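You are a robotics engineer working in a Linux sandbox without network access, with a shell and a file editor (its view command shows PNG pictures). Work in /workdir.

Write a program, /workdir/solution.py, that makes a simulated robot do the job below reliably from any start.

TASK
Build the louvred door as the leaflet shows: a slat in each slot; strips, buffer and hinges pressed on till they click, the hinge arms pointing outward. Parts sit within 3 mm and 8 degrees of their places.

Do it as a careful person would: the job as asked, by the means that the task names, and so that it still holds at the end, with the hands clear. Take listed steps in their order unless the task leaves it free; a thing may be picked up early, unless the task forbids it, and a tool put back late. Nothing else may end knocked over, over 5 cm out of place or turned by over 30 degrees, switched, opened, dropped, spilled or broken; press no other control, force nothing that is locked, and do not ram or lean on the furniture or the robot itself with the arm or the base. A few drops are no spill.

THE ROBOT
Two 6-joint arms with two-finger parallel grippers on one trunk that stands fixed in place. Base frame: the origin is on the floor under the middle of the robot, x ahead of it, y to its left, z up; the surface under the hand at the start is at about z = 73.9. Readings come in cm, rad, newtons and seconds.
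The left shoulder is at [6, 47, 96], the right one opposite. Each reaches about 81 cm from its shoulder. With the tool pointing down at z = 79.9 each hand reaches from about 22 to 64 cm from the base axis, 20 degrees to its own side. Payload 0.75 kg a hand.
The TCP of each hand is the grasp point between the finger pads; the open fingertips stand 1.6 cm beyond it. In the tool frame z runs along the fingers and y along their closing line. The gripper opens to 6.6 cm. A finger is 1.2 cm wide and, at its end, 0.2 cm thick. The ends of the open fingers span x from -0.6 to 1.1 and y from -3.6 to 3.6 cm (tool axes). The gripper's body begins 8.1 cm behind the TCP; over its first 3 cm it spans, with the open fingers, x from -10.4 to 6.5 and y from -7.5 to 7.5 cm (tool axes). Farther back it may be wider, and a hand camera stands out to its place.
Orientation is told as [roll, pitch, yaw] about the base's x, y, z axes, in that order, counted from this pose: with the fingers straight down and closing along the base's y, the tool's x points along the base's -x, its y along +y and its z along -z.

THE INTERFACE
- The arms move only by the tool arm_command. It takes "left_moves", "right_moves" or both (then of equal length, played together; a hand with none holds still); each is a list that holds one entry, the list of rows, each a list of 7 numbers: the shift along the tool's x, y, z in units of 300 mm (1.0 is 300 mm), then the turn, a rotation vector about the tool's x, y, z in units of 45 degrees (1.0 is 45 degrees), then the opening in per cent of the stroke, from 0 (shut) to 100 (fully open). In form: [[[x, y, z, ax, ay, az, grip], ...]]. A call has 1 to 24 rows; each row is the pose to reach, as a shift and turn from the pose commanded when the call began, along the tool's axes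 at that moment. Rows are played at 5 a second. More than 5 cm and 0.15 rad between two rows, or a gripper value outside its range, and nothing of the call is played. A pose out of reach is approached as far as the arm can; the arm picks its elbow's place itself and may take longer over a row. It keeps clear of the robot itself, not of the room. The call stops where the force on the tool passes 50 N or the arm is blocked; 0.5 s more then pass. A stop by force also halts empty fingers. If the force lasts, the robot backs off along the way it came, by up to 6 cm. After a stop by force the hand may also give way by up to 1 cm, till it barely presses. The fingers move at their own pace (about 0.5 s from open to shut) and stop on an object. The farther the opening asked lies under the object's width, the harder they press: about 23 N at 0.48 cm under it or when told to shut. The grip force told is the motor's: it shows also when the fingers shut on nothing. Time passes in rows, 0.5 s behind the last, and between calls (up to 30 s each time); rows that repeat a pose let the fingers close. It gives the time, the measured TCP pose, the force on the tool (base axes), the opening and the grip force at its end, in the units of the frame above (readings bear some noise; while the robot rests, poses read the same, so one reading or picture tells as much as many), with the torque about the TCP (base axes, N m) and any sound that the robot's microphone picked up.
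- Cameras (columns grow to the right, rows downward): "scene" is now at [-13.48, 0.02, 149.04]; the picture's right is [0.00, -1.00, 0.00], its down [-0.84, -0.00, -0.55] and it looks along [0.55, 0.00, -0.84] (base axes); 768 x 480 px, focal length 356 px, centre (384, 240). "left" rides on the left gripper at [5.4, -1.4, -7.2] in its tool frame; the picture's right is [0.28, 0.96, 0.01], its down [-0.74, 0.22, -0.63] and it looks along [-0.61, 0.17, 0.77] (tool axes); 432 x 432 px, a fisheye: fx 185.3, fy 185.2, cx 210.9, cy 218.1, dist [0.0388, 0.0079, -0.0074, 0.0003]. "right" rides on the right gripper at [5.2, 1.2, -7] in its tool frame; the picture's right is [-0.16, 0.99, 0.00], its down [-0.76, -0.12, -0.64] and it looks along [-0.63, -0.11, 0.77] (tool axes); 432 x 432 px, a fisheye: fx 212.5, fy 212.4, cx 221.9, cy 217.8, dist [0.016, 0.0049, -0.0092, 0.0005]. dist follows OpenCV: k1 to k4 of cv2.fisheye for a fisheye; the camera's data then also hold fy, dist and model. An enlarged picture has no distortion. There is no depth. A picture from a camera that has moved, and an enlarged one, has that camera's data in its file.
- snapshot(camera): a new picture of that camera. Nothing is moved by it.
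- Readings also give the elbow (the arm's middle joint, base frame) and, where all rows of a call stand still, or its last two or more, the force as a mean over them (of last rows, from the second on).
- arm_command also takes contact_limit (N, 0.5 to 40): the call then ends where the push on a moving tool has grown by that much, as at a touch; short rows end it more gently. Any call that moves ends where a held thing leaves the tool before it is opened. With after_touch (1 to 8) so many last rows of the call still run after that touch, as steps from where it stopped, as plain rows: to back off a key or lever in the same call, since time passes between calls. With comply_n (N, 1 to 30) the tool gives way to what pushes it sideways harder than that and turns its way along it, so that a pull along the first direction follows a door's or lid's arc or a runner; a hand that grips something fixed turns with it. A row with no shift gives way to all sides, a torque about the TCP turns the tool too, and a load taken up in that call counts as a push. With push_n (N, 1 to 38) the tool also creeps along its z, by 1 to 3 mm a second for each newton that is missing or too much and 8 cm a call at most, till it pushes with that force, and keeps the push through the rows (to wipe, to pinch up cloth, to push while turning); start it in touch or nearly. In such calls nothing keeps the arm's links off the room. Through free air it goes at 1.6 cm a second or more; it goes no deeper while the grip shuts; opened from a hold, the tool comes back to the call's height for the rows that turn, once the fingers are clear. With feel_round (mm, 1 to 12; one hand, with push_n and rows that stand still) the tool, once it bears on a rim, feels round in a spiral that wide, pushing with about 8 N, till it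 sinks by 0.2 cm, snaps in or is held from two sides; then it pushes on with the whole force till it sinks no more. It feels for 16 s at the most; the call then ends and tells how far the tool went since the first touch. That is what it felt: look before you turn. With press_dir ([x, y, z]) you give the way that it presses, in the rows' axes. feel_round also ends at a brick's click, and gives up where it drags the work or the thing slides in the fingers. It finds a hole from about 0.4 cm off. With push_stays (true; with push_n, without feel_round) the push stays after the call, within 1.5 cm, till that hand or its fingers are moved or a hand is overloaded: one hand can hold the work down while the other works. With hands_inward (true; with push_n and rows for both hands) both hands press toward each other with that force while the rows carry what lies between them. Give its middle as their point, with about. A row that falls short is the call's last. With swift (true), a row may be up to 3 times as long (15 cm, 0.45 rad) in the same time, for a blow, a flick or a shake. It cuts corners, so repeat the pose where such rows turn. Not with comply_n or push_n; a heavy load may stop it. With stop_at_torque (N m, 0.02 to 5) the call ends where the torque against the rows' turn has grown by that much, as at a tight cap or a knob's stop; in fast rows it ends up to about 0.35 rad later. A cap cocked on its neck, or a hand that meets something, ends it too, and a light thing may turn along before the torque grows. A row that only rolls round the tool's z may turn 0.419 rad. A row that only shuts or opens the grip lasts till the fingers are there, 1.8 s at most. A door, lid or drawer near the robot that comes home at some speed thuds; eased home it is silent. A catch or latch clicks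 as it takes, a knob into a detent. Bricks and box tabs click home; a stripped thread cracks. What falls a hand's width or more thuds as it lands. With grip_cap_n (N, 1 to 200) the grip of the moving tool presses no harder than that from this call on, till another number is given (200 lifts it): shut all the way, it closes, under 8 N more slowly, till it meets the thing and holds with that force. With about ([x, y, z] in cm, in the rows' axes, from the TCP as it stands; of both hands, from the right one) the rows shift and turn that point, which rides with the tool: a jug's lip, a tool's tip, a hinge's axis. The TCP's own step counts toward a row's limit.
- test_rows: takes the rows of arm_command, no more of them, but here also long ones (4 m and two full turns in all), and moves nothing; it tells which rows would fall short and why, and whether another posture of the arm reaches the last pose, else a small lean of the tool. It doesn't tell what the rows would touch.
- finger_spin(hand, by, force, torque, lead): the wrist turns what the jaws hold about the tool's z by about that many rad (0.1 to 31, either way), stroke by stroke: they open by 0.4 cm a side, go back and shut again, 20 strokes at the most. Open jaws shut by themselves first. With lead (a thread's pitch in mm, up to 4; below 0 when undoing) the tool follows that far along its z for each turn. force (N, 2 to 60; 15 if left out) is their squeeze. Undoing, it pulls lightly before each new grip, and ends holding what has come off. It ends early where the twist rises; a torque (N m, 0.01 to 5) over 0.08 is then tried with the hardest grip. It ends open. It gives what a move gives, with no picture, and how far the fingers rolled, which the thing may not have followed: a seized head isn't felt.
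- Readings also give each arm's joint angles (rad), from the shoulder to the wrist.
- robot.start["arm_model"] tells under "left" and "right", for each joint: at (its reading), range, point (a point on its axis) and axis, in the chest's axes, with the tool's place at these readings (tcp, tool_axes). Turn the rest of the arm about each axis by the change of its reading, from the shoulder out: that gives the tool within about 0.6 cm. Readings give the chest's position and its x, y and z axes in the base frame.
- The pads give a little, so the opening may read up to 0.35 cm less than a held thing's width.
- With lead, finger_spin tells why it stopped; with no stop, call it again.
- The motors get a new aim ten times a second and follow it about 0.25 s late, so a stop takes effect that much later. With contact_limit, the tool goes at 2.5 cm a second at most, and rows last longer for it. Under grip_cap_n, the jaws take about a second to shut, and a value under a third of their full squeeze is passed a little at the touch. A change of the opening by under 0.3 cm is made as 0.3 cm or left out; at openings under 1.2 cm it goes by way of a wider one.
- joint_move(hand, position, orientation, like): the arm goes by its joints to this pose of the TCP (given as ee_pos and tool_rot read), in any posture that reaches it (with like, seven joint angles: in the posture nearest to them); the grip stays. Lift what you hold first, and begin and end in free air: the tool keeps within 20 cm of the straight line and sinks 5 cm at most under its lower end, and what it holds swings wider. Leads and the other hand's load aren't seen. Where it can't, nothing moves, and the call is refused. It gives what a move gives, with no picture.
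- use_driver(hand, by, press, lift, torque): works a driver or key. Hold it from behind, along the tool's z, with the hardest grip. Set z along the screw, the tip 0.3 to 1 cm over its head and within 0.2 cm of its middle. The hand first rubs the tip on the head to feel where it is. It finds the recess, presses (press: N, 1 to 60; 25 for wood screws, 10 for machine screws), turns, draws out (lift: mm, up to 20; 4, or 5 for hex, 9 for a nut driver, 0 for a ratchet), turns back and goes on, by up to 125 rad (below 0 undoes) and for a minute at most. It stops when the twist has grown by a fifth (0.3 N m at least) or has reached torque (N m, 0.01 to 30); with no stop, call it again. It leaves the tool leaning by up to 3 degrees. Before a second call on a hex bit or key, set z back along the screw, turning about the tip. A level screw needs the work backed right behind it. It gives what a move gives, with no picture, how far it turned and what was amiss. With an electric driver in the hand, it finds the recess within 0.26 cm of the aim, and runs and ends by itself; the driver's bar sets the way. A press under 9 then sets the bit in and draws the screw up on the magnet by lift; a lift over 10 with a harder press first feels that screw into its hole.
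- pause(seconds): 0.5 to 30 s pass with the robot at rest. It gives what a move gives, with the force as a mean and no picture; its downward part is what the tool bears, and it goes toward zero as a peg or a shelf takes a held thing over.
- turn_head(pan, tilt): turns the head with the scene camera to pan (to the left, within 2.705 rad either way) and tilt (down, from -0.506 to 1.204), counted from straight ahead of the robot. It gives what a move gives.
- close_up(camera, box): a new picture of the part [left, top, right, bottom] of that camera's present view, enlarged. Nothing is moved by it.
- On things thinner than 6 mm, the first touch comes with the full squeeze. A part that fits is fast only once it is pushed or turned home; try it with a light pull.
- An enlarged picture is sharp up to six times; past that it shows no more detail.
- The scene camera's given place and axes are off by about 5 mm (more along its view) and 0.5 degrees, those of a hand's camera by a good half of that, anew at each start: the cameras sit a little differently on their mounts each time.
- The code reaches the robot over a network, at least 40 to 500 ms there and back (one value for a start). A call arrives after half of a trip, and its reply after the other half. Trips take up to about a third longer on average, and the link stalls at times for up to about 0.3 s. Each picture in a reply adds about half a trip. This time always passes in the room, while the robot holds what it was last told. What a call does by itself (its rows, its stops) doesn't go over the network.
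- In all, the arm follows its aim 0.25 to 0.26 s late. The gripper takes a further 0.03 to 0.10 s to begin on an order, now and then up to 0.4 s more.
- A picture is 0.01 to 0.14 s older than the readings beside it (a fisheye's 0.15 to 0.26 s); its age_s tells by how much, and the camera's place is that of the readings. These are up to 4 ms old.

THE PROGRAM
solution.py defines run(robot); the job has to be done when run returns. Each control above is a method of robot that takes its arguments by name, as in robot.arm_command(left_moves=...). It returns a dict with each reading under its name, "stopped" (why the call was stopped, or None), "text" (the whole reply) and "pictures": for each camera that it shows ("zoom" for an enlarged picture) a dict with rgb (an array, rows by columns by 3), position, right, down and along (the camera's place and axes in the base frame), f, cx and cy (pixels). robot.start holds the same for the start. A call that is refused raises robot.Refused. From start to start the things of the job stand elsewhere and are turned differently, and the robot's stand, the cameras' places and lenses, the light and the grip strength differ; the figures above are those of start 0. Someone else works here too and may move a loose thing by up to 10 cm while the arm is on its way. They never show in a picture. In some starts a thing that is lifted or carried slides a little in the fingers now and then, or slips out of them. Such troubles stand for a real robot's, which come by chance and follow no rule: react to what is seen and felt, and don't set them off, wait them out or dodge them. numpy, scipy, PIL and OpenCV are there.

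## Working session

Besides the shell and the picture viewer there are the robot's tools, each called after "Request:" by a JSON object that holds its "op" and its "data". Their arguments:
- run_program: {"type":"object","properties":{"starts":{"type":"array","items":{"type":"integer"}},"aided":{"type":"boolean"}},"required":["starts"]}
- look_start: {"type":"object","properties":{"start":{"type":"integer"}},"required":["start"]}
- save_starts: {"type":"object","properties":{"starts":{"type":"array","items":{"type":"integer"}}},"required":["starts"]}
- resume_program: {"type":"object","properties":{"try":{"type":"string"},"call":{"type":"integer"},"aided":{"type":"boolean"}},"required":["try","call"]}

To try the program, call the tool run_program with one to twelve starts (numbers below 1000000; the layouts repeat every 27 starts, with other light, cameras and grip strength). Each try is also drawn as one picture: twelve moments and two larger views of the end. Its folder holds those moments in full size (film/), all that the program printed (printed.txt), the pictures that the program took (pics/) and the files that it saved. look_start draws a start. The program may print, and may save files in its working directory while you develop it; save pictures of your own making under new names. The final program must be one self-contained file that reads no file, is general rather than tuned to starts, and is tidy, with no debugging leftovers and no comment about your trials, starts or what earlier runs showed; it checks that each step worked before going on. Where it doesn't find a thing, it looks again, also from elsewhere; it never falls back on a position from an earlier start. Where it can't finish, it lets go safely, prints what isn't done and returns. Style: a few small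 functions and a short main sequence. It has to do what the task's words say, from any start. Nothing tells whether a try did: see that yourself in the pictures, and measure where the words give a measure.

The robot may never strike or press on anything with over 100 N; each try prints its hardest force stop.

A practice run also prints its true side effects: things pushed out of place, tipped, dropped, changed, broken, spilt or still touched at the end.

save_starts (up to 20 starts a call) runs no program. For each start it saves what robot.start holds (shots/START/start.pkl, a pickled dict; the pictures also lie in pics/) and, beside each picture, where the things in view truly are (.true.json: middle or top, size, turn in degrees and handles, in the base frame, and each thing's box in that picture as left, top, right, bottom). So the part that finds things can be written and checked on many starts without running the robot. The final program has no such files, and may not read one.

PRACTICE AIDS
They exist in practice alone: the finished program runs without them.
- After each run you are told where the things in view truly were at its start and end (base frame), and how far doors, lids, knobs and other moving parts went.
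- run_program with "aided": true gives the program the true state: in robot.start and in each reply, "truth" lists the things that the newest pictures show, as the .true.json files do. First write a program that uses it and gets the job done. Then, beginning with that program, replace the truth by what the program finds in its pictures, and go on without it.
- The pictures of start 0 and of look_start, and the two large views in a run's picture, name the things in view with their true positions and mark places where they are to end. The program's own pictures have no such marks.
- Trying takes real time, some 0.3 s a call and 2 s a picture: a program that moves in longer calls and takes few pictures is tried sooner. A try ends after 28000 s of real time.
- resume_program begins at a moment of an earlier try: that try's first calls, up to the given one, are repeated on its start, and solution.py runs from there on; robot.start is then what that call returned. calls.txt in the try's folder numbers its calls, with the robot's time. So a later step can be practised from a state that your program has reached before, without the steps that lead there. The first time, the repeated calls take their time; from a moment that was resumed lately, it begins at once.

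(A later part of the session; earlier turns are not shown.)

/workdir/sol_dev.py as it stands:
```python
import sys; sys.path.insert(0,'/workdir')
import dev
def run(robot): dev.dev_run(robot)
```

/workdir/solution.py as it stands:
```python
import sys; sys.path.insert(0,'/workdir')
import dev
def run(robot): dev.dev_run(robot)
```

Request:
{"op": "run_program", "data": {"starts": [172,173,174,175,176,177,178,179,180,181], "aided": true}}

```text
start 172: the program ran to its end; ended at 1654 s after 1052 calls; force stops 0; side effects: none; picture: runs/036_start172/film.png
truly, at the start (base frame, cm): door frame middle [42.2, 2.1, 76.5], turned -88.0 degrees; louvre slat middle [36.7, 46.5, 76.7], turned 167.0 degrees; louvre slat middle [37.2, 43.2, 76.7], turned 168.0 degrees; louvre slat middle [36.6, 40.1, 76.7], turned 168.0 degrees; louvre slat middle [35.9, 37.0, 76.7], turned 168.0 degrees; louvre slat middle [35.2, 34.0, 76.7], turned 168.0 degrees; louvre slat middle [34.5, 30.9, 76.7], turned 168.0 degrees; louvre slat middle [33.8, 27.9, 76.7], turned 168.0 degrees; louvre slat middle [33.1, 24.8, 76.7], turned 168.0 degrees; cover strip middle [49.7, -22.8, 75.0], turned -177.0 degrees; cover strip middle [47.9, -28.3, 75.0], turned 10.0 degrees; door hinge middle [66.8, -39.1, 76.3], turned -117.0 degrees; door hinge middle [28.0, -23.5, 76.3], turned 104.0 degrees; door buffer middle [58.6, -3.6, 75.0], turned -94.0 degrees; slat rack middle [35.5, 35.5, 75.2], turned -103.0 degrees; hinge holder middle [44.0, -39.3, 77.8], turned 102.0 degrees
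truly, at the end (base frame, cm): door frame middle [38.9, 2.5, 76.5], turned -105.0 degrees; louvre slat middle [41.7, 13.0, 76.1], turned -105.0 degrees; louvre slat middle [40.8, 10.0, 76.1], turned 75.0 degrees; louvre slat middle [40.1, 7.0, 76.1], turned 75.0 degrees; louvre slat middle [39.3, 4.0, 76.1], turned 75.0 degrees; louvre slat middle [38.4, 1.0, 76.1], turned 75.0 degrees; louvre slat middle [37.6, -2.1, 76.1], turned 75.0 degrees; louvre slat middle [36.7, -5.1, 76.1], turned 75.0 degrees; louvre slat middle [35.9, -8.1, 76.1], turned 75.0 degrees; cover strip middle [31.0, 4.6, 78.6], turned -105.0 degrees; cover strip middle [46.7, 0.4, 78.6], turned 75.0 degrees; door hinge middle [48.1, -11.3, 78.7], turned -105.0 degrees; door hinge middle [53.7, 9.9, 78.7], turned -104.0 degrees; door buffer middle [28.5, 5.3, 78.1], turned -120.0 degrees; cupboard top middle [34.9, 65.9, 77.4], turned -175.0 degrees; board rest middle [34.8, 61.6, 74.8], turned -83.0 degrees
The door is built.
real 1844 cpu 190

start 173: the program ran to its end; ended at 1679 s after 1017 calls; force stops 0; side effects: none; picture: runs/036_start173/film.png
truly, at the start (base frame, cm): door frame middle [40.0, 1.6, 75.6], turned -93.0 degrees; louvre slat middle [43.0, 47.3, 75.8], turned 67.0 degrees; louvre slat middle [41.9, 44.6, 75.8], turned 67.0 degrees; louvre slat middle [40.7, 41.8, 75.8], turned 67.0 degrees; louvre slat middle [39.5, 39.0, 75.8], turned 67.0 degrees; louvre slat middle [38.4, 36.3, 75.8], turned 67.0 degrees; louvre slat middle [37.2, 33.5, 75.8], turned 67.0 degrees; louvre slat middle [36.0, 30.7, 75.8], turned 67.0 degrees; louvre slat middle [34.9, 28.0, 75.8], turned 67.0 degrees; cover strip middle [44.7, -19.3, 74.2], turned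 2.0 degrees; cover strip middle [51.7, -24.4, 74.2], turned -176.0 degrees; door hinge middle [37.4, -38.5, 75.4], turned -63.0 degrees; door hinge middle [63.3, -35.1, 75.4], turned -147.0 degrees; door buffer middle [24.7, -22.0, 74.2], turned -125.0 degrees; slat rack middle [38.9, 37.6, 74.4], turned -113.0 degrees; hinge holder middle [39.7, -32.8, 74.2], turned -90.0 degrees
truly, at the end (base frame, cm): door frame middle [40.2, 1.9, 75.6], turned -94.0 degrees; louvre slat middle [40.7, 9.4, 75.2], turned 86.0 degrees; louvre slat middle [40.4, 6.4, 75.2], turned 86.0 degrees; louvre slat middle [40.2, 3.4, 75.2], turned 86.0 degrees; louvre slat middle [40.8, 12.4, 75.2], turned -94.0 degrees; louvre slat middle [40.1, 0.4, 75.2], turned 86.0 degrees; louvre slat middle [40.0, -2.6, 75.2], turned 86.0 degrees; louvre slat middle [39.8, -5.6, 75.2], turned 86.0 degrees; louvre slat middle [39.6, -8.6, 75.2], turned 86.0 degrees; cover strip middle [32.4, 2.4, 77.6], turned 87.0 degrees; cover strip middle [48.0, 1.4, 77.6], turned -93.0 degrees; door hinge middle [52.8, 11.7, 77.7], turned -93.0 degrees; door hinge middle [51.5, -9.3, 77.7], turned -94.0 degrees; door buffer middle [29.9, 2.6, 77.1], turned 117.0 degrees; slat rack middle [39.0, 37.7, 74.4], turned -113.0 degrees; cupboard top middle [41.0, 70.6, 76.6], turned 173.0 degrees
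The door is built.
real 1863 cpu 188

start 174: the program ran to its end; ended at 1482 s after 907 calls; force stops 0; side effects: none; picture: runs/036_start174/film.png
truly, at the start (base frame, cm): door frame middle [48.0, 3.8, 76.6], turned 178.0 degrees; louvre slat middle [48.6, 50.4, 76.8], turned 97.0 degrees; louvre slat middle [48.6, 47.2, 76.8], turned 97.0 degrees; louvre slat middle [48.5, 44.0, 76.8], turned 97.0 degrees; louvre slat middle [48.5, 40.8, 76.8], turned 97.0 degrees; louvre slat middle [48.5, 37.6, 76.8], turned 97.0 degrees; louvre slat middle [48.4, 34.5, 76.8], turned 97.0 degrees; louvre slat middle [48.4, 31.3, 76.8], turned 97.0 degrees; louvre slat middle [48.3, 28.1, 76.8], turned 97.0 degrees; cover strip middle [70.3, -20.3, 75.1], turned 89.0 degrees; cover strip middle [51.0, -23.4, 75.1], turned 3.0 degrees; door hinge middle [35.4, -29.4, 75.7], turned 3.0 degrees; door hinge middle [44.8, -42.6, 76.5], turned -1.0 degrees; door buffer middle [54.3, -16.1, 75.1], turned -109.0 degrees; hinge holder middle [52.0, -33.7, 75.2], turned -83.0 degrees; slat rack middle [48.5, 39.2, 75.3], turned -91.0 degrees
truly, at the end (base frame, cm): door frame middle [48.1, 3.8, 76.6], turned 178.0 degrees; louvre slat middle [59.2, 3.5, 76.2], turned 178.0 degrees; louvre slat middle [56.0, 3.6, 76.2], turned 178.0 degrees; louvre slat middle [52.8, 3.7, 76.2], turned 178.0 degrees; louvre slat middle [49.7, 3.8, 76.2], turned 178.0 degrees; louvre slat middle [46.5, 3.8, 76.2], turned 178.0 degrees; louvre slat middle [43.3, 4.0, 76.2], turned 178.0 degrees; louvre slat middle [40.1, 4.0, 76.2], turned 178.0 degrees; louvre slat middle [37.0, 4.2, 76.2], turned 178.0 degrees; cover strip middle [47.9, -4.4, 78.7], turned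 -1.0 degrees; cover strip middle [48.4, 12.1, 78.7], turned 179.0 degrees; door hinge middle [58.9, -9.2, 78.9], turned 179.0 degrees; door hinge middle [36.6, -8.5, 78.9], turned 178.0 degrees; door buffer middle [48.4, 14.7, 78.3], turned -85.0 degrees; cupboard top middle [39.2, 67.5, 77.5], turned -177.0 degrees; board rest middle [40.1, 64.2, 75.0], turned -84.0 degrees
520 F right arm stopped: stopped in row 9 (rig
The door is built.
real 1595 cpu 174

start 175: the program ran to its end; ended at 1878 s after 1131 calls; force stops 0; side effects: none; picture: runs/036_start175/film.png
truly, at the start (base frame, cm): door frame middle [39.4, -11.1, 76.4], turned -89.0 degrees; louvre slat middle [31.3, 36.5, 76.6], turned 101.0 degrees; louvre slat middle [31.8, 33.5, 76.6], turned 101.0 degrees; louvre slat middle [32.4, 30.4, 76.6], turned 101.0 degrees; louvre slat middle [33.0, 27.4, 76.6], turned 101.0 degrees; louvre slat middle [33.6, 24.3, 76.6], turned 101.0 degrees; louvre slat middle [34.2, 21.3, 76.6], turned 101.0 degrees; louvre slat middle [34.8, 18.2, 76.6], turned 101.0 degrees; louvre slat middle [35.4, 15.2, 76.6], turned 101.0 degrees; cover strip middle [40.8, -34.2, 74.9], turned 11.0 degrees; cover strip middle [42.1, -40.1, 74.9], turned 8.0 degrees; door hinge middle [49.0, -55.9, 76.2], turned 4.0 degrees; door hinge middle [67.9, -34.6, 76.2], turned -106.0 degrees; door buffer middle [70.5, -27.2, 74.9], turned -73.0 degrees; slat rack middle [33.3, 25.8, 75.1], turned -79.0 degrees; leaflet middle [65.2, -0.5, 87.6], turned -82.0 degrees
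truly, at the end (base frame, cm): door frame middle [35.5, -10.1, 76.4], turned -73.0 degrees; louvre slat middle [32.4, 0.3, 75.9], turned 107.0 degrees; louvre slat middle [33.4, -2.7, 75.9], turned 107.0 degrees; louvre slat middle [34.3, -5.7, 75.9], turned 107.0 degrees; louvre slat middle [35.1, -8.7, 75.9], turned 107.0 degrees; louvre slat middle [36.0, -11.7, 75.9], turned 107.0 degrees; louvre slat middle [37.0, -14.6, 75.9], turned 107.0 degrees; louvre slat middle [37.9, -17.6, 75.9], turned 107.0 degrees; louvre slat middle [38.7, -20.6, 75.9], turned 107.0 degrees; cover strip middle [27.8, -12.5, 78.4], turned 107.0 degrees; cover strip middle [43.3, -7.8, 78.4], turned -73.0 degrees; door hinge middle [50.6, -16.9, 78.6], turned -74.0 degrees; door hinge middle [44.2, 3.9, 78.6], turned -72.0 degrees; door buffer middle [25.3, -13.3, 78.0], turned -172.0 degrees; corner post middle [26.6, 69.0, 81.8], turned -79.0 degrees; corner post middle [32.6, 70.1, 81.8], turned -79.0 degrees
683 F right arm stopped: stopped in row 8 (rig
993 F thing is in the right hand's way
1034 F thing is in the left hand's way
The door is built.
real 2092 cpu 205

start 176: the program ran to its end; ended at 1614 s after 1083 calls; force stops 0; side effects: none; picture: runs/036_start176/film.png
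truly, at the start (base frame, cm): door frame middle [40.7, 7.0, 77.1], turned 174.0 degrees; louvre slat middle [49.5, 44.6, 77.3], turned 85.0 degrees; louvre slat middle [49.2, 41.4, 77.3], turned 85.0 degrees; louvre slat middle [48.9, 38.2, 77.3], turned 85.0 degrees; louvre slat middle [48.6, 35.1, 77.3], turned 85.0 degrees; louvre slat middle [48.3, 31.9, 77.3], turned 85.0 degrees; louvre slat middle [48.0, 28.8, 77.3], turned 85.0 degrees; louvre slat middle [47.7, 25.6, 77.3], turned 85.0 degrees; louvre slat middle [47.5, 22.4, 77.3], turned 85.0 degrees; cover strip middle [62.1, -9.9, 75.6], turned 85.0 degrees; cover strip middle [41.1, -18.7, 75.6], turned -18.0 degrees; door hinge middle [60.1, -32.8, 76.9], turned -94.0 degrees; door hinge middle [63.6, -42.0, 76.9], turned -54.0 degrees; door buffer middle [28.4, -24.1, 75.6], turned -56.0 degrees; hinge holder middle [40.7, -33.9, 75.6], turned 84.0 degrees
truly, at the end (base frame, cm): door frame middle [43.7, 6.3, 77.1], turned 174.0 degrees; louvre slat middle [54.7, 5.2, 76.6], turned 174.0 degrees; louvre slat middle [51.5, 5.5, 76.6], turned 174.0 degrees; louvre slat middle [48.4, 5.8, 76.6], turned 174.0 degrees; louvre slat middle [45.2, 6.2, 76.6], turned 174.0 degrees; louvre slat middle [42.1, 6.5, 76.6], turned 174.0 degrees; louvre slat middle [38.9, 6.9, 76.6], turned 174.0 degrees; louvre slat middle [35.7, 7.1, 76.6], turned 174.0 degrees; louvre slat middle [32.6, 7.5, 76.6], turned 174.0 degrees; cover strip middle [44.6, 14.5, 79.2], turned 173.0 degrees; cover strip middle [42.8, -1.9, 79.2], turned -6.0 degrees; door hinge middle [53.3, -7.5, 79.3], turned 174.0 degrees; door hinge middle [31.2, -5.1, 79.3], turned 174.0 degrees; door buffer middle [44.9, 17.1, 78.7], turned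 -93.0 degrees; plinth clip middle [40.8, -70.8, 76.9], turned -96.0 degrees; hinge holder middle [40.7, -33.9, 75.6], turned 84.0 degrees
837 F thing is in the right hand's way
The door is built.
real 1898 cpu 185

start 177: the program ran to its end; ended at 1523 s after 988 calls; force stops 0; side effects: none; picture: runs/036_start177/film.png
truly, at the start (base frame, cm): door frame middle [43.6, 1.0, 75.2], turned -172.0 degrees; louvre slat middle [48.1, 45.5, 75.4], turned 0.0 degrees; louvre slat middle [48.1, 42.6, 75.4], turned 0.0 degrees; louvre slat middle [48.1, 39.7, 75.4], turned 0.0 degrees; louvre slat middle [48.1, 36.8, 75.4], turned 0.0 degrees; louvre slat middle [48.1, 33.9, 75.4], turned 0.0 degrees; louvre slat middle [48.1, 31.0, 75.4], turned 0.0 degrees; louvre slat middle [48.1, 28.1, 75.4], turned 0.0 degrees; louvre slat middle [48.2, 25.2, 75.4], turned 0.0 degrees; cover strip middle [43.2, -19.3, 73.8], turned 5.0 degrees; cover strip middle [48.7, -26.2, 73.8], turned 3.0 degrees; door hinge middle [26.0, -35.1, 74.3], turned 45.0 degrees; door hinge middle [41.1, -44.1, 75.0], turned 121.0 degrees; door buffer middle [60.5, -35.0, 73.8], turned -119.0 degrees; hinge holder middle [42.9, -33.6, 73.9], turned -93.0 degrees; slat rack middle [48.1, 35.3, 74.0], turned -90.0 degrees
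truly, at the end (base frame, cm): door frame middle [45.0, -2.9, 75.2], turned -155.0 degrees; louvre slat middle [54.1, 1.4, 74.8], turned -155.0 degrees; louvre slat middle [51.5, 0.1, 74.8], turned -155.0 degrees; louvre slat middle [48.9, -1.1, 74.8], turned -155.0 degrees; louvre slat middle [46.3, -2.4, 74.8], turned -155.0 degrees; louvre slat middle [43.6, -3.6, 74.8], turned -155.0 degrees; louvre slat middle [41.0, -4.9, 74.8], turned -155.0 degrees; louvre slat middle [38.4, -6.1, 74.8], turned -155.0 degrees; louvre slat middle [35.8, -7.3, 74.8], turned -155.0 degrees; cover strip middle [41.7, 3.9, 77.1], turned 25.0 degrees; cover strip middle [48.2, -9.7, 77.1], turned -155.0 degrees; door hinge middle [59.0, -9.0, 77.3], turned -155.0 degrees; door hinge middle [40.8, -17.7, 77.3], turned -155.0 degrees; door buffer middle [40.7, 6.0, 76.7], turned -86.0 degrees; plinth clip middle [41.2, -71.5, 75.2], turned -96.0 degrees
The door is built.
real 1810 cpu 240

start 178: the program ran to its end; ended at 1635 s after 1040 calls; force stops 0; side effects: none; picture: runs/036_start178/film.png
truly, at the start (base frame, cm): door frame middle [41.1, 10.6, 75.8], turned -84.0 degrees; louvre slat middle [32.6, 53.8, 76.0], turned 96.0 degrees; louvre slat middle [34.2, 51.3, 76.0], turned 96.0 degrees; louvre slat middle [35.7, 48.7, 76.0], turned 96.0 degrees; louvre slat middle [37.2, 46.2, 76.0], turned 96.0 degrees; louvre slat middle [38.7, 43.6, 76.0], turned 96.0 degrees; louvre slat middle [40.2, 41.1, 76.0], turned 96.0 degrees; louvre slat middle [41.7, 38.5, 76.0], turned 96.0 degrees; louvre slat middle [43.3, 36.0, 76.0], turned 96.0 degrees; cover strip middle [47.1, -9.4, 74.5], turned 7.0 degrees; cover strip middle [47.3,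 -16.7, 74.5], turned 3.0 degrees; door hinge middle [69.5, -27.9, 75.7], turned 129.0 degrees; door hinge middle [35.5, -34.5, 75.0], turned 110.0 degrees; door buffer middle [52.1, -34.6, 74.4], turned 62.0 degrees; slat rack middle [37.9, 44.9, 74.6], turned -59.0 degrees; hinge holder middle [44.1, -25.9, 74.5], turned 101.0 degrees
truly, at the end (base frame, cm): door frame middle [41.4, 10.8, 75.8], turned -84.0 degrees; louvre slat middle [40.3, 21.1, 75.5], turned -84.0 degrees; louvre slat middle [40.7, 18.2, 75.5], turned -84.0 degrees; louvre slat middle [40.9, 15.2, 75.5], turned -84.0 degrees; louvre slat middle [41.3, 12.3, 75.5], turned -84.0 degrees; louvre slat middle [41.5, 9.3, 75.5], turned 96.0 degrees; louvre slat middle [41.9, 6.4, 75.5], turned 96.0 degrees; louvre slat middle [42.3, 3.4, 75.5], turned 96.0 degrees; louvre slat middle [42.5, 0.5, 75.5], turned 96.0 degrees; cover strip middle [33.7, 10.0, 77.8], turned 96.0 degrees; cover strip middle [49.1, 11.7, 77.8], turned 96.0 degrees; door hinge middle [52.0, 22.5, 78.0], turned -83.0 degrees; door hinge middle [54.3, 1.8, 78.0], turned -84.0 degrees; door buffer middle [31.3, 9.7, 77.4], turned -34.0 degrees; slat rack middle [38.0, 44.8, 74.6], turned -59.0 degrees; cupboard top middle [36.7, 75.6, 76.9], turned -174.0 degrees
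The door is built.
real 1861 cpu 228

start 179: the program ran to its end; ended at 1776 s after 1120 calls; force stops 0; side effects: none; picture: runs/036_start179/film.png
truly, at the start (base frame, cm): door frame middle [44.2, 2.8, 75.5], turned -96.0 degrees; louvre slat middle [42.3, 47.5, 75.7], turned 157.0 degrees; louvre slat middle [41.5, 44.6, 75.7], turned 157.0 degrees; louvre slat middle [40.4, 42.0, 75.7], turned 157.0 degrees; louvre slat middle [39.3, 39.3, 75.7], turned 157.0 degrees; louvre slat middle [38.1, 36.7, 75.7], turned 157.0 degrees; louvre slat middle [37.0, 34.0, 75.7], turned 157.0 degrees; louvre slat middle [35.8, 31.3, 75.7], turned 157.0 degrees; louvre slat middle [34.7, 28.7, 75.7], turned 157.0 degrees; cover strip middle [41.1, -18.5, 74.2], turned 1.0 degrees; cover strip middle [39.5, -22.4, 74.2], turned -178.0 degrees; door hinge middle [35.5, -40.5, 75.4], turned -120.0 degrees; door hinge middle [66.5, -31.3, 75.4], turned 41.0 degrees; door buffer middle [57.7, -13.4, 74.3], turned 146.0 degrees; slat rack middle [38.7, 38.0, 74.4], turned -113.0 degrees; hinge holder middle [38.4, -31.9, 74.2], turned -95.0 degrees
truly, at the end (base frame, cm): door frame middle [44.0, 5.5, 75.5], turned -98.0 degrees; louvre slat middle [45.2, 15.5, 75.2], turned -98.0 degrees; louvre slat middle [44.6, 9.8, 75.2], turned 82.0 degrees; louvre slat middle [44.1, 6.9, 75.2], turned 82.0 degrees; louvre slat middle [45.0, 12.6, 75.2], turned -98.0 degrees; louvre slat middle [43.8, 4.0, 75.2], turned 82.0 degrees; louvre slat middle [43.3, 1.2, 75.2], turned 82.0 degrees; louvre slat middle [43.0, -1.7, 75.2], turned 82.0 degrees; louvre slat middle [42.6, -4.6, 75.2], turned 82.0 degrees; cover strip middle [36.5, 6.5, 77.5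], turned 83.0 degrees; cover strip middle [51.4, 4.5, 77.5], turned -97.0 degrees; door hinge middle [54.1, -6.1, 77.6], turned -98.0 degrees; door hinge middle [56.7, 14.1, 77.6], turned -97.0 degrees; door buffer middle [34.1, 6.8, 77.0], turned 123.0 degrees; plinth clip middle [39.4, -68.6, 75.7], turned -95.0 degrees; slat rack middle [38.8, 38.2, 74.4], turned -113.0 degrees
687 F slat is not where it should be
932 F right arm stopped: stopped in row 6 (rig
The door is built.
real 2132 cpu 314

start 180: the program ran to its end; ended at 1788 s after 1105 calls; force stops 0; side effects: none; picture: runs/036_start180/film.png
truly, at the start (base frame, cm): door frame middle [39.5, -8.0, 75.3], turned -19.0 degrees; louvre slat middle [52.3, 31.9, 75.5], turned 68.0 degrees; louvre slat middle [51.1, 29.1, 75.5], turned 68.0 degrees; louvre slat middle [50.0, 26.2, 75.5], turned 68.0 degrees; louvre slat middle [48.9, 23.4, 75.5], turned 68.0 degrees; louvre slat middle [47.7, 20.5, 75.5], turned 68.0 degrees; louvre slat middle [46.6, 17.7, 75.5], turned 68.0 degrees; louvre slat middle [45.4, 14.8, 75.5], turned 68.0 degrees; louvre slat middle [44.3, 12.0, 75.5], turned 68.0 degrees; cover strip middle [31.5, -34.2, 73.9], turned -10.0 degrees; cover strip middle [35.1, -41.1, 73.9], turned -9.0 degrees; door hinge middle [55.3, -51.5, 74.4], turned 0.0 degrees; door hinge middle [26.0, -25.4, 74.5], turned -85.0 degrees; door buffer middle [38.7, -57.3, 73.9], turned 21.0 degrees; hinge holder middle [31.2, -47.3, 73.9], turned -100.0 degrees; slat rack middle [48.3, 22.0, 74.1], turned -112.0 degrees
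truly, at the end (base frame, cm): door frame middle [39.5, -7.8, 75.3], turned -19.0 degrees; louvre slat middle [29.5, -4.3, 74.9], turned 161.0 degrees; louvre slat middle [32.3, -5.3, 74.9], turned 161.0 degrees; louvre slat middle [35.2, -6.4, 74.9], turned 161.0 degrees; louvre slat middle [38.1, -7.4, 74.9], turned 161.0 degrees; louvre slat middle [41.1, -8.2, 74.9], turned 161.0 degrees; louvre slat middle [43.9, -9.3, 74.9], turned 161.0 degrees; louvre slat middle [46.8, -10.4, 74.9], turned 161.0 degrees; louvre slat middle [49.7, -11.3, 74.9], turned 161.0 degrees; cover strip middle [37.0, -15.4, 77.4], turned 161.0 degrees; cover strip middle [42.1, -0.3, 77.4], turned 161.0 degrees; door hinge middle [53.6, 0.2, 77.5], turned -19.0 degrees; door hinge middle [33.3, 7.2, 77.5], turned -18.0 degrees; door buffer middle [36.1, -17.8, 76.9], turned -53.0 degrees; corner post middle [40.9, 69.4, 81.1], turned -105.0 degrees; hinge holder middle [31.2, -47.3, 73.9], turned -100.0 degrees
860 F strip is not where it should be
The door is built.
real 2098 cpu 238

start 181: the program ran to its end; ended at 1323 s after 932 calls; force stops 0; side effects: none; picture: runs/036_start181/film.png
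truly, at the start (base frame, cm): door frame middle [43.0, -6.7, 75.9], turned 161.0 degrees; louvre slat middle [42.8, 35.7, 76.1], turned 82.0 degrees; louvre slat middle [41.7, 33.0, 76.1], turned 82.0 degrees; louvre slat middle [40.5, 30.3, 76.1], turned 82.0 degrees; louvre slat middle [39.3, 27.6, 76.1], turned 82.0 degrees; louvre slat middle [38.1, 24.9, 76.1], turned 82.0 degrees; louvre slat middle [37.0, 22.2, 76.1], turned 82.0 degrees; louvre slat middle [35.8, 19.5, 76.1], turned 82.0 degrees; louvre slat middle [34.6, 16.9, 76.1], turned 82.0 degrees; cover strip middle [40.4, -56.1, 74.6], turned -21.0 degrees; cover strip middle [50.9, -39.0, 74.6], turned 177.0 degrees; door hinge middle [37.6, -45.9, 76.4], turned -100.0 degrees; door hinge middle [29.8, -27.5, 75.8], turned -174.0 degrees; door buffer middle [54.3, -30.2, 74.6], turned -106.0 degrees; slat rack middle [38.7, 26.3, 74.8], turned -114.0 degrees; hinge holder middle [33.1, -45.1, 74.6], turned -100.0 degrees
truly, at the end (base frame, cm): door frame middle [43.3, -7.2, 75.9], turned 160.0 degrees; louvre slat middle [53.0, -10.6, 75.6], turned 160.0 degrees; louvre slat middle [50.2, -9.6, 75.6], turned 160.0 degrees; louvre slat middle [47.5, -8.6, 75.6], turned 160.0 degrees; louvre slat middle [44.6, -7.7, 75.6], turned 160.0 degrees; louvre slat middle [41.9, -6.6, 75.6], turned 160.0 degrees; louvre slat middle [39.2, -5.6, 75.6], turned 160.0 degrees; louvre slat middle [36.4, -4.7, 75.6], turned 160.0 degrees; louvre slat middle [33.6, -3.8, 75.6], turned 160.0 degrees; cover strip middle [40.8, -14.4, 77.9], turned 161.0 degrees; cover strip middle [45.9, 0.0, 77.9], turned -20.0 degrees; door hinge middle [29.7, -14.8, 78.1], turned 161.0 degrees; door hinge middle [49.1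, -21.7, 78.1], turned 161.0 degrees; door buffer middle [46.7, 2.3, 77.5], turned 135.0 degrees; hinge holder middle [33.1, -45.0, 74.6], turned -100.0 degrees; corner post middle [40.9, 74.7, 81.8], turned -97.0 degrees
The door is built.
real 1557 cpu 176
```

```bash
cd /workdir && cp final.py solution.py && rm -rf bak/src_036 && cp -r src bak/src_036; for r in 174 175 176 179 180; do echo "== $r"; grep -n -B7 "FAILED" runs/036_start$r/log.txt | grep -v "truth\|TEXT" | cut -d- -f2- | cut -c1-170; done
```

```text
== 174
 510 look pick [0.8] 126/166 210/250 w75 like 0.67 [-0.09  0.02  0.1  -0.01  0.   -0.  ]
 514    err 0 [ 0.055  0.034 -0.083 -0.002  0.002 -0.003] 2.04
 515 closed 1.4 1.5
 519 look lifted [0.8] 54/77 189/226 w70 like 0.75 [ 0.11  0.01  0.15  0.   -0.    0.  ]
 519 bring inf 4.98 0
 519 swap w1.5 at [0.  2.7 1.2] z[ 0.  -0.3 -1. ] x[-0.  -1.   0.3]
239: 520 FAILED the right arm stopped: stopped in row 9 (right hand): the held thing left the tool; the commanded pose is now the measured one
== 175
 662 ===== strip 8
 672 find strip 1 ['*85', '82', '81', '75'] [ 40.9 -34.4  74.2]
 672 pick right w1.5 at [0.  0.  1.1] z[ 0.  0. -1.] x[-0. -1. -0.] 1.28 0 [0. 0. 0.]
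 677 look pick [0.84] 177/226 241/269 w77 like 0.9 [-0.03  0.03  0.05 -0.    0.   -0.  ]
 681    err 0 [ 0.059  0.036 -0.079  0.002  0.002  0.003] 2.0
 682 closed 1.38 1.5
272: 683 FAILED the right arm stopped: stopped in row 8 (right hand): the held thing left the tool; the commanded pose is now the measured one
-
 970    press 15.96 10.35 True [-0.01  -0.104 -0.201]
 971    eased [1.0, -0.8, 11.4] [-0.044 -0.035 -0.196]
 973 ===== buffer 12
 985 find buffer 1 ['*81', '80', '75', '67'] [ 70.9 -27.1  75. ]
 985 pick right w1.7 at [0.  0.  0.8] z[-0.2  0.8 -0.5] x[-0.1  0.5  0.9] 13.77 0 [0. 0. 0.]
 991 look pick [0.81] 65/82 74/88 w76 like 1.0 [-0.03  0.01  0.03 -0.    0.   -0.  ]
413: 993 FAILED something is in the right hand's way
-
1015 look pick [0.8] 61/78 46/54 w75 like 1.0 [-0.06  0.02  0.06 -0.    0.    0.  ]
1019    err 0 [-0.089 -0.068 -0.104  0.003  0.002 -0.   ] 1.2
1020 closed 1.5 1.7
1024 look lifted [0.71] 50/68 0/0 w69 like 0.51 [ 0.07  0.01  0.27  0.01 -0.01  0.  ]
1024 bring 14.0 10.55 0
1024 swap w1.0 at [ 0.   0.  -0.8] z[ 0.1 -0.3  1. ] x[ 0.3 -0.9 -0.3]
1032 look meet [0.49, 0.31] 6/36 49/69 25/58 w29 like 0.79 [-0.1  -0.01  0.08 -0.   -0.   -0.  ]
428:1034 FAILED something is in the left hand's way
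== 176
 822    err 1.41 [ 0.027 -0.198 -0.016  0.003  0.001  0.004] 0.64
 823    rel 0.9 [-0.23  -0.032  1.588 -0.007  0.015  0.003] [-23.5 -18.4  -0.8]
 828 look in [0.68, 0.68] 109/186 135/182 77/101 w59 | 169/197 125/133 47/54 w85 like 0.86 [-0.01  0.    0.02  0.   -0.    0.  ] [-0.04 -0.08 -0.01  0.    0.   -0.01]
 828    misfit 1.61 0.4 [-0.325 -0.159  1.562 -0.005  0.017  0.009]
 830    err 2.86 [ 0.06   0.074 -0.291 -0.004  0.001  0.002] 0.62
 835 look hover [0.7] 112/178 131/182 85/111 w63 | 187/224 182/190 64/78 w81 like 0.89 [ 0.    0.01 -0.    0.   -0.    0.  ] [-0.03  0.02  0.02 -0.   -0.    0.  ]
 835    misfit 3.19 0.15 [-0.125  0.005  3.185 -0.002  0.003 -0.006]
373: 837 FAILED something is in the right hand's way
== 179
 672    rel 2.79 [ 0.037 -0.16   2.24  -0.005  0.009  0.002] [ 14.6 -20.4  -7.8]
 673    rel 2.34 [ 0.057 -0.149  1.777 -0.004  0.008  0.002] [ 13.7 -19.8  -7.3]
 674    rel 1.89 [ 0.06  -0.17   1.822 -0.006  0.008 -0.   ] [ 10.3 -16.5  -5.1]
 679 look in [0.72] 75/102 25/38 24/30 w64 | 135/160 293/415 100/111 w70 like 0.73 [ 0.04  0.02  0.36  0.01 -0.05  0.01] [-0.04 -0.    0.   -0.    0.    0.  ]
 679    misfit 1.87 0.16 [ 0.079 -0.047  1.45  -0.054  0.017 -0.003]
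 679    depth [0.4 0.7 1.  1.3 1.6]
 687 look seated [0.73] 71/73 6/40 24/25 w26 | 148/194 355/489 108/116 w72 like 0.7 [-0.    0.04 -0.15  0.01  0.01  0.01] [-0.04  0.04  0.   -0.   -0.    0.  ]
297: 687 FAILED the slat is not where it should be
-
 908 ===== hinge 11
 920 find hinge 1 ['*71', '69', '66', '35'] [ 34.6 -39.7  74.4]
 920 pick right w1.5 at [0.  0.  2.1] z[ 0.   0.5 -0.9] x[-0.  -0.9 -0.5] 1.77 0 [0. 0. 0.]
 926 look pick [0.66] 146/216 37/62 w62 like 0.69 [-0.02  0.01  0.04 -0.   -0.   -0.01]
 930    err 0 [ 0.096 -0.077  0.044  0.003  0.002  0.003] 2.55
 931 closed 1.46 1.5
399: 932 FAILED the right arm stopped: stopped in row 6 (right hand): the held thing left the tool; the commanded pose is now the measured one
== 180
 848 look hover [0.62, 0.62] 213/309 105/222 85/115 w48 | 313/405 105/145 117/133 w72 like 0.34 [ 0.49 -0.03 -0.15 -0.02  0.08  0.01] [ 0.01  0.   -0.   -0.   -0.   -0.  
 848    misfit 1.9 0.16 [ 0.155 -0.021  1.849  0.004 -0.001 -0.   ]
 852    err 1.37 [ 0.134 -0.039 -0.066 -0.001  0.002 -0.001] 0.88
 853    rel 0.9 [-0.027  0.097  0.829  0.006 -0.003  0.001] [0.5 1.  4.4]
 854    rel 0.5 [ 0.137  0.094  0.805  0.001 -0.01   0.001] [-0.5  0.7  4.3]
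 855    rel 0.1 [ 0.092  0.073  0.409 -0.    -0.007  0.002] [-1.6 -1.9  5.7]
 860 look in [0.51, 0.5] 166/300 83/217 65/106 w39 | 278/373 86/132 128/135 w65 like 0.37 [ 0.07  0.03 -0.08 -0.03  0.01 -0.  ] [ 0.    0.03 -0.    0.   -0.   -0.  ]
364: 860 FAILED the strip is not where it should be
```

```bash
cd /workdir && cp sol_dev.py solution.py
```

```text
(no output)
```

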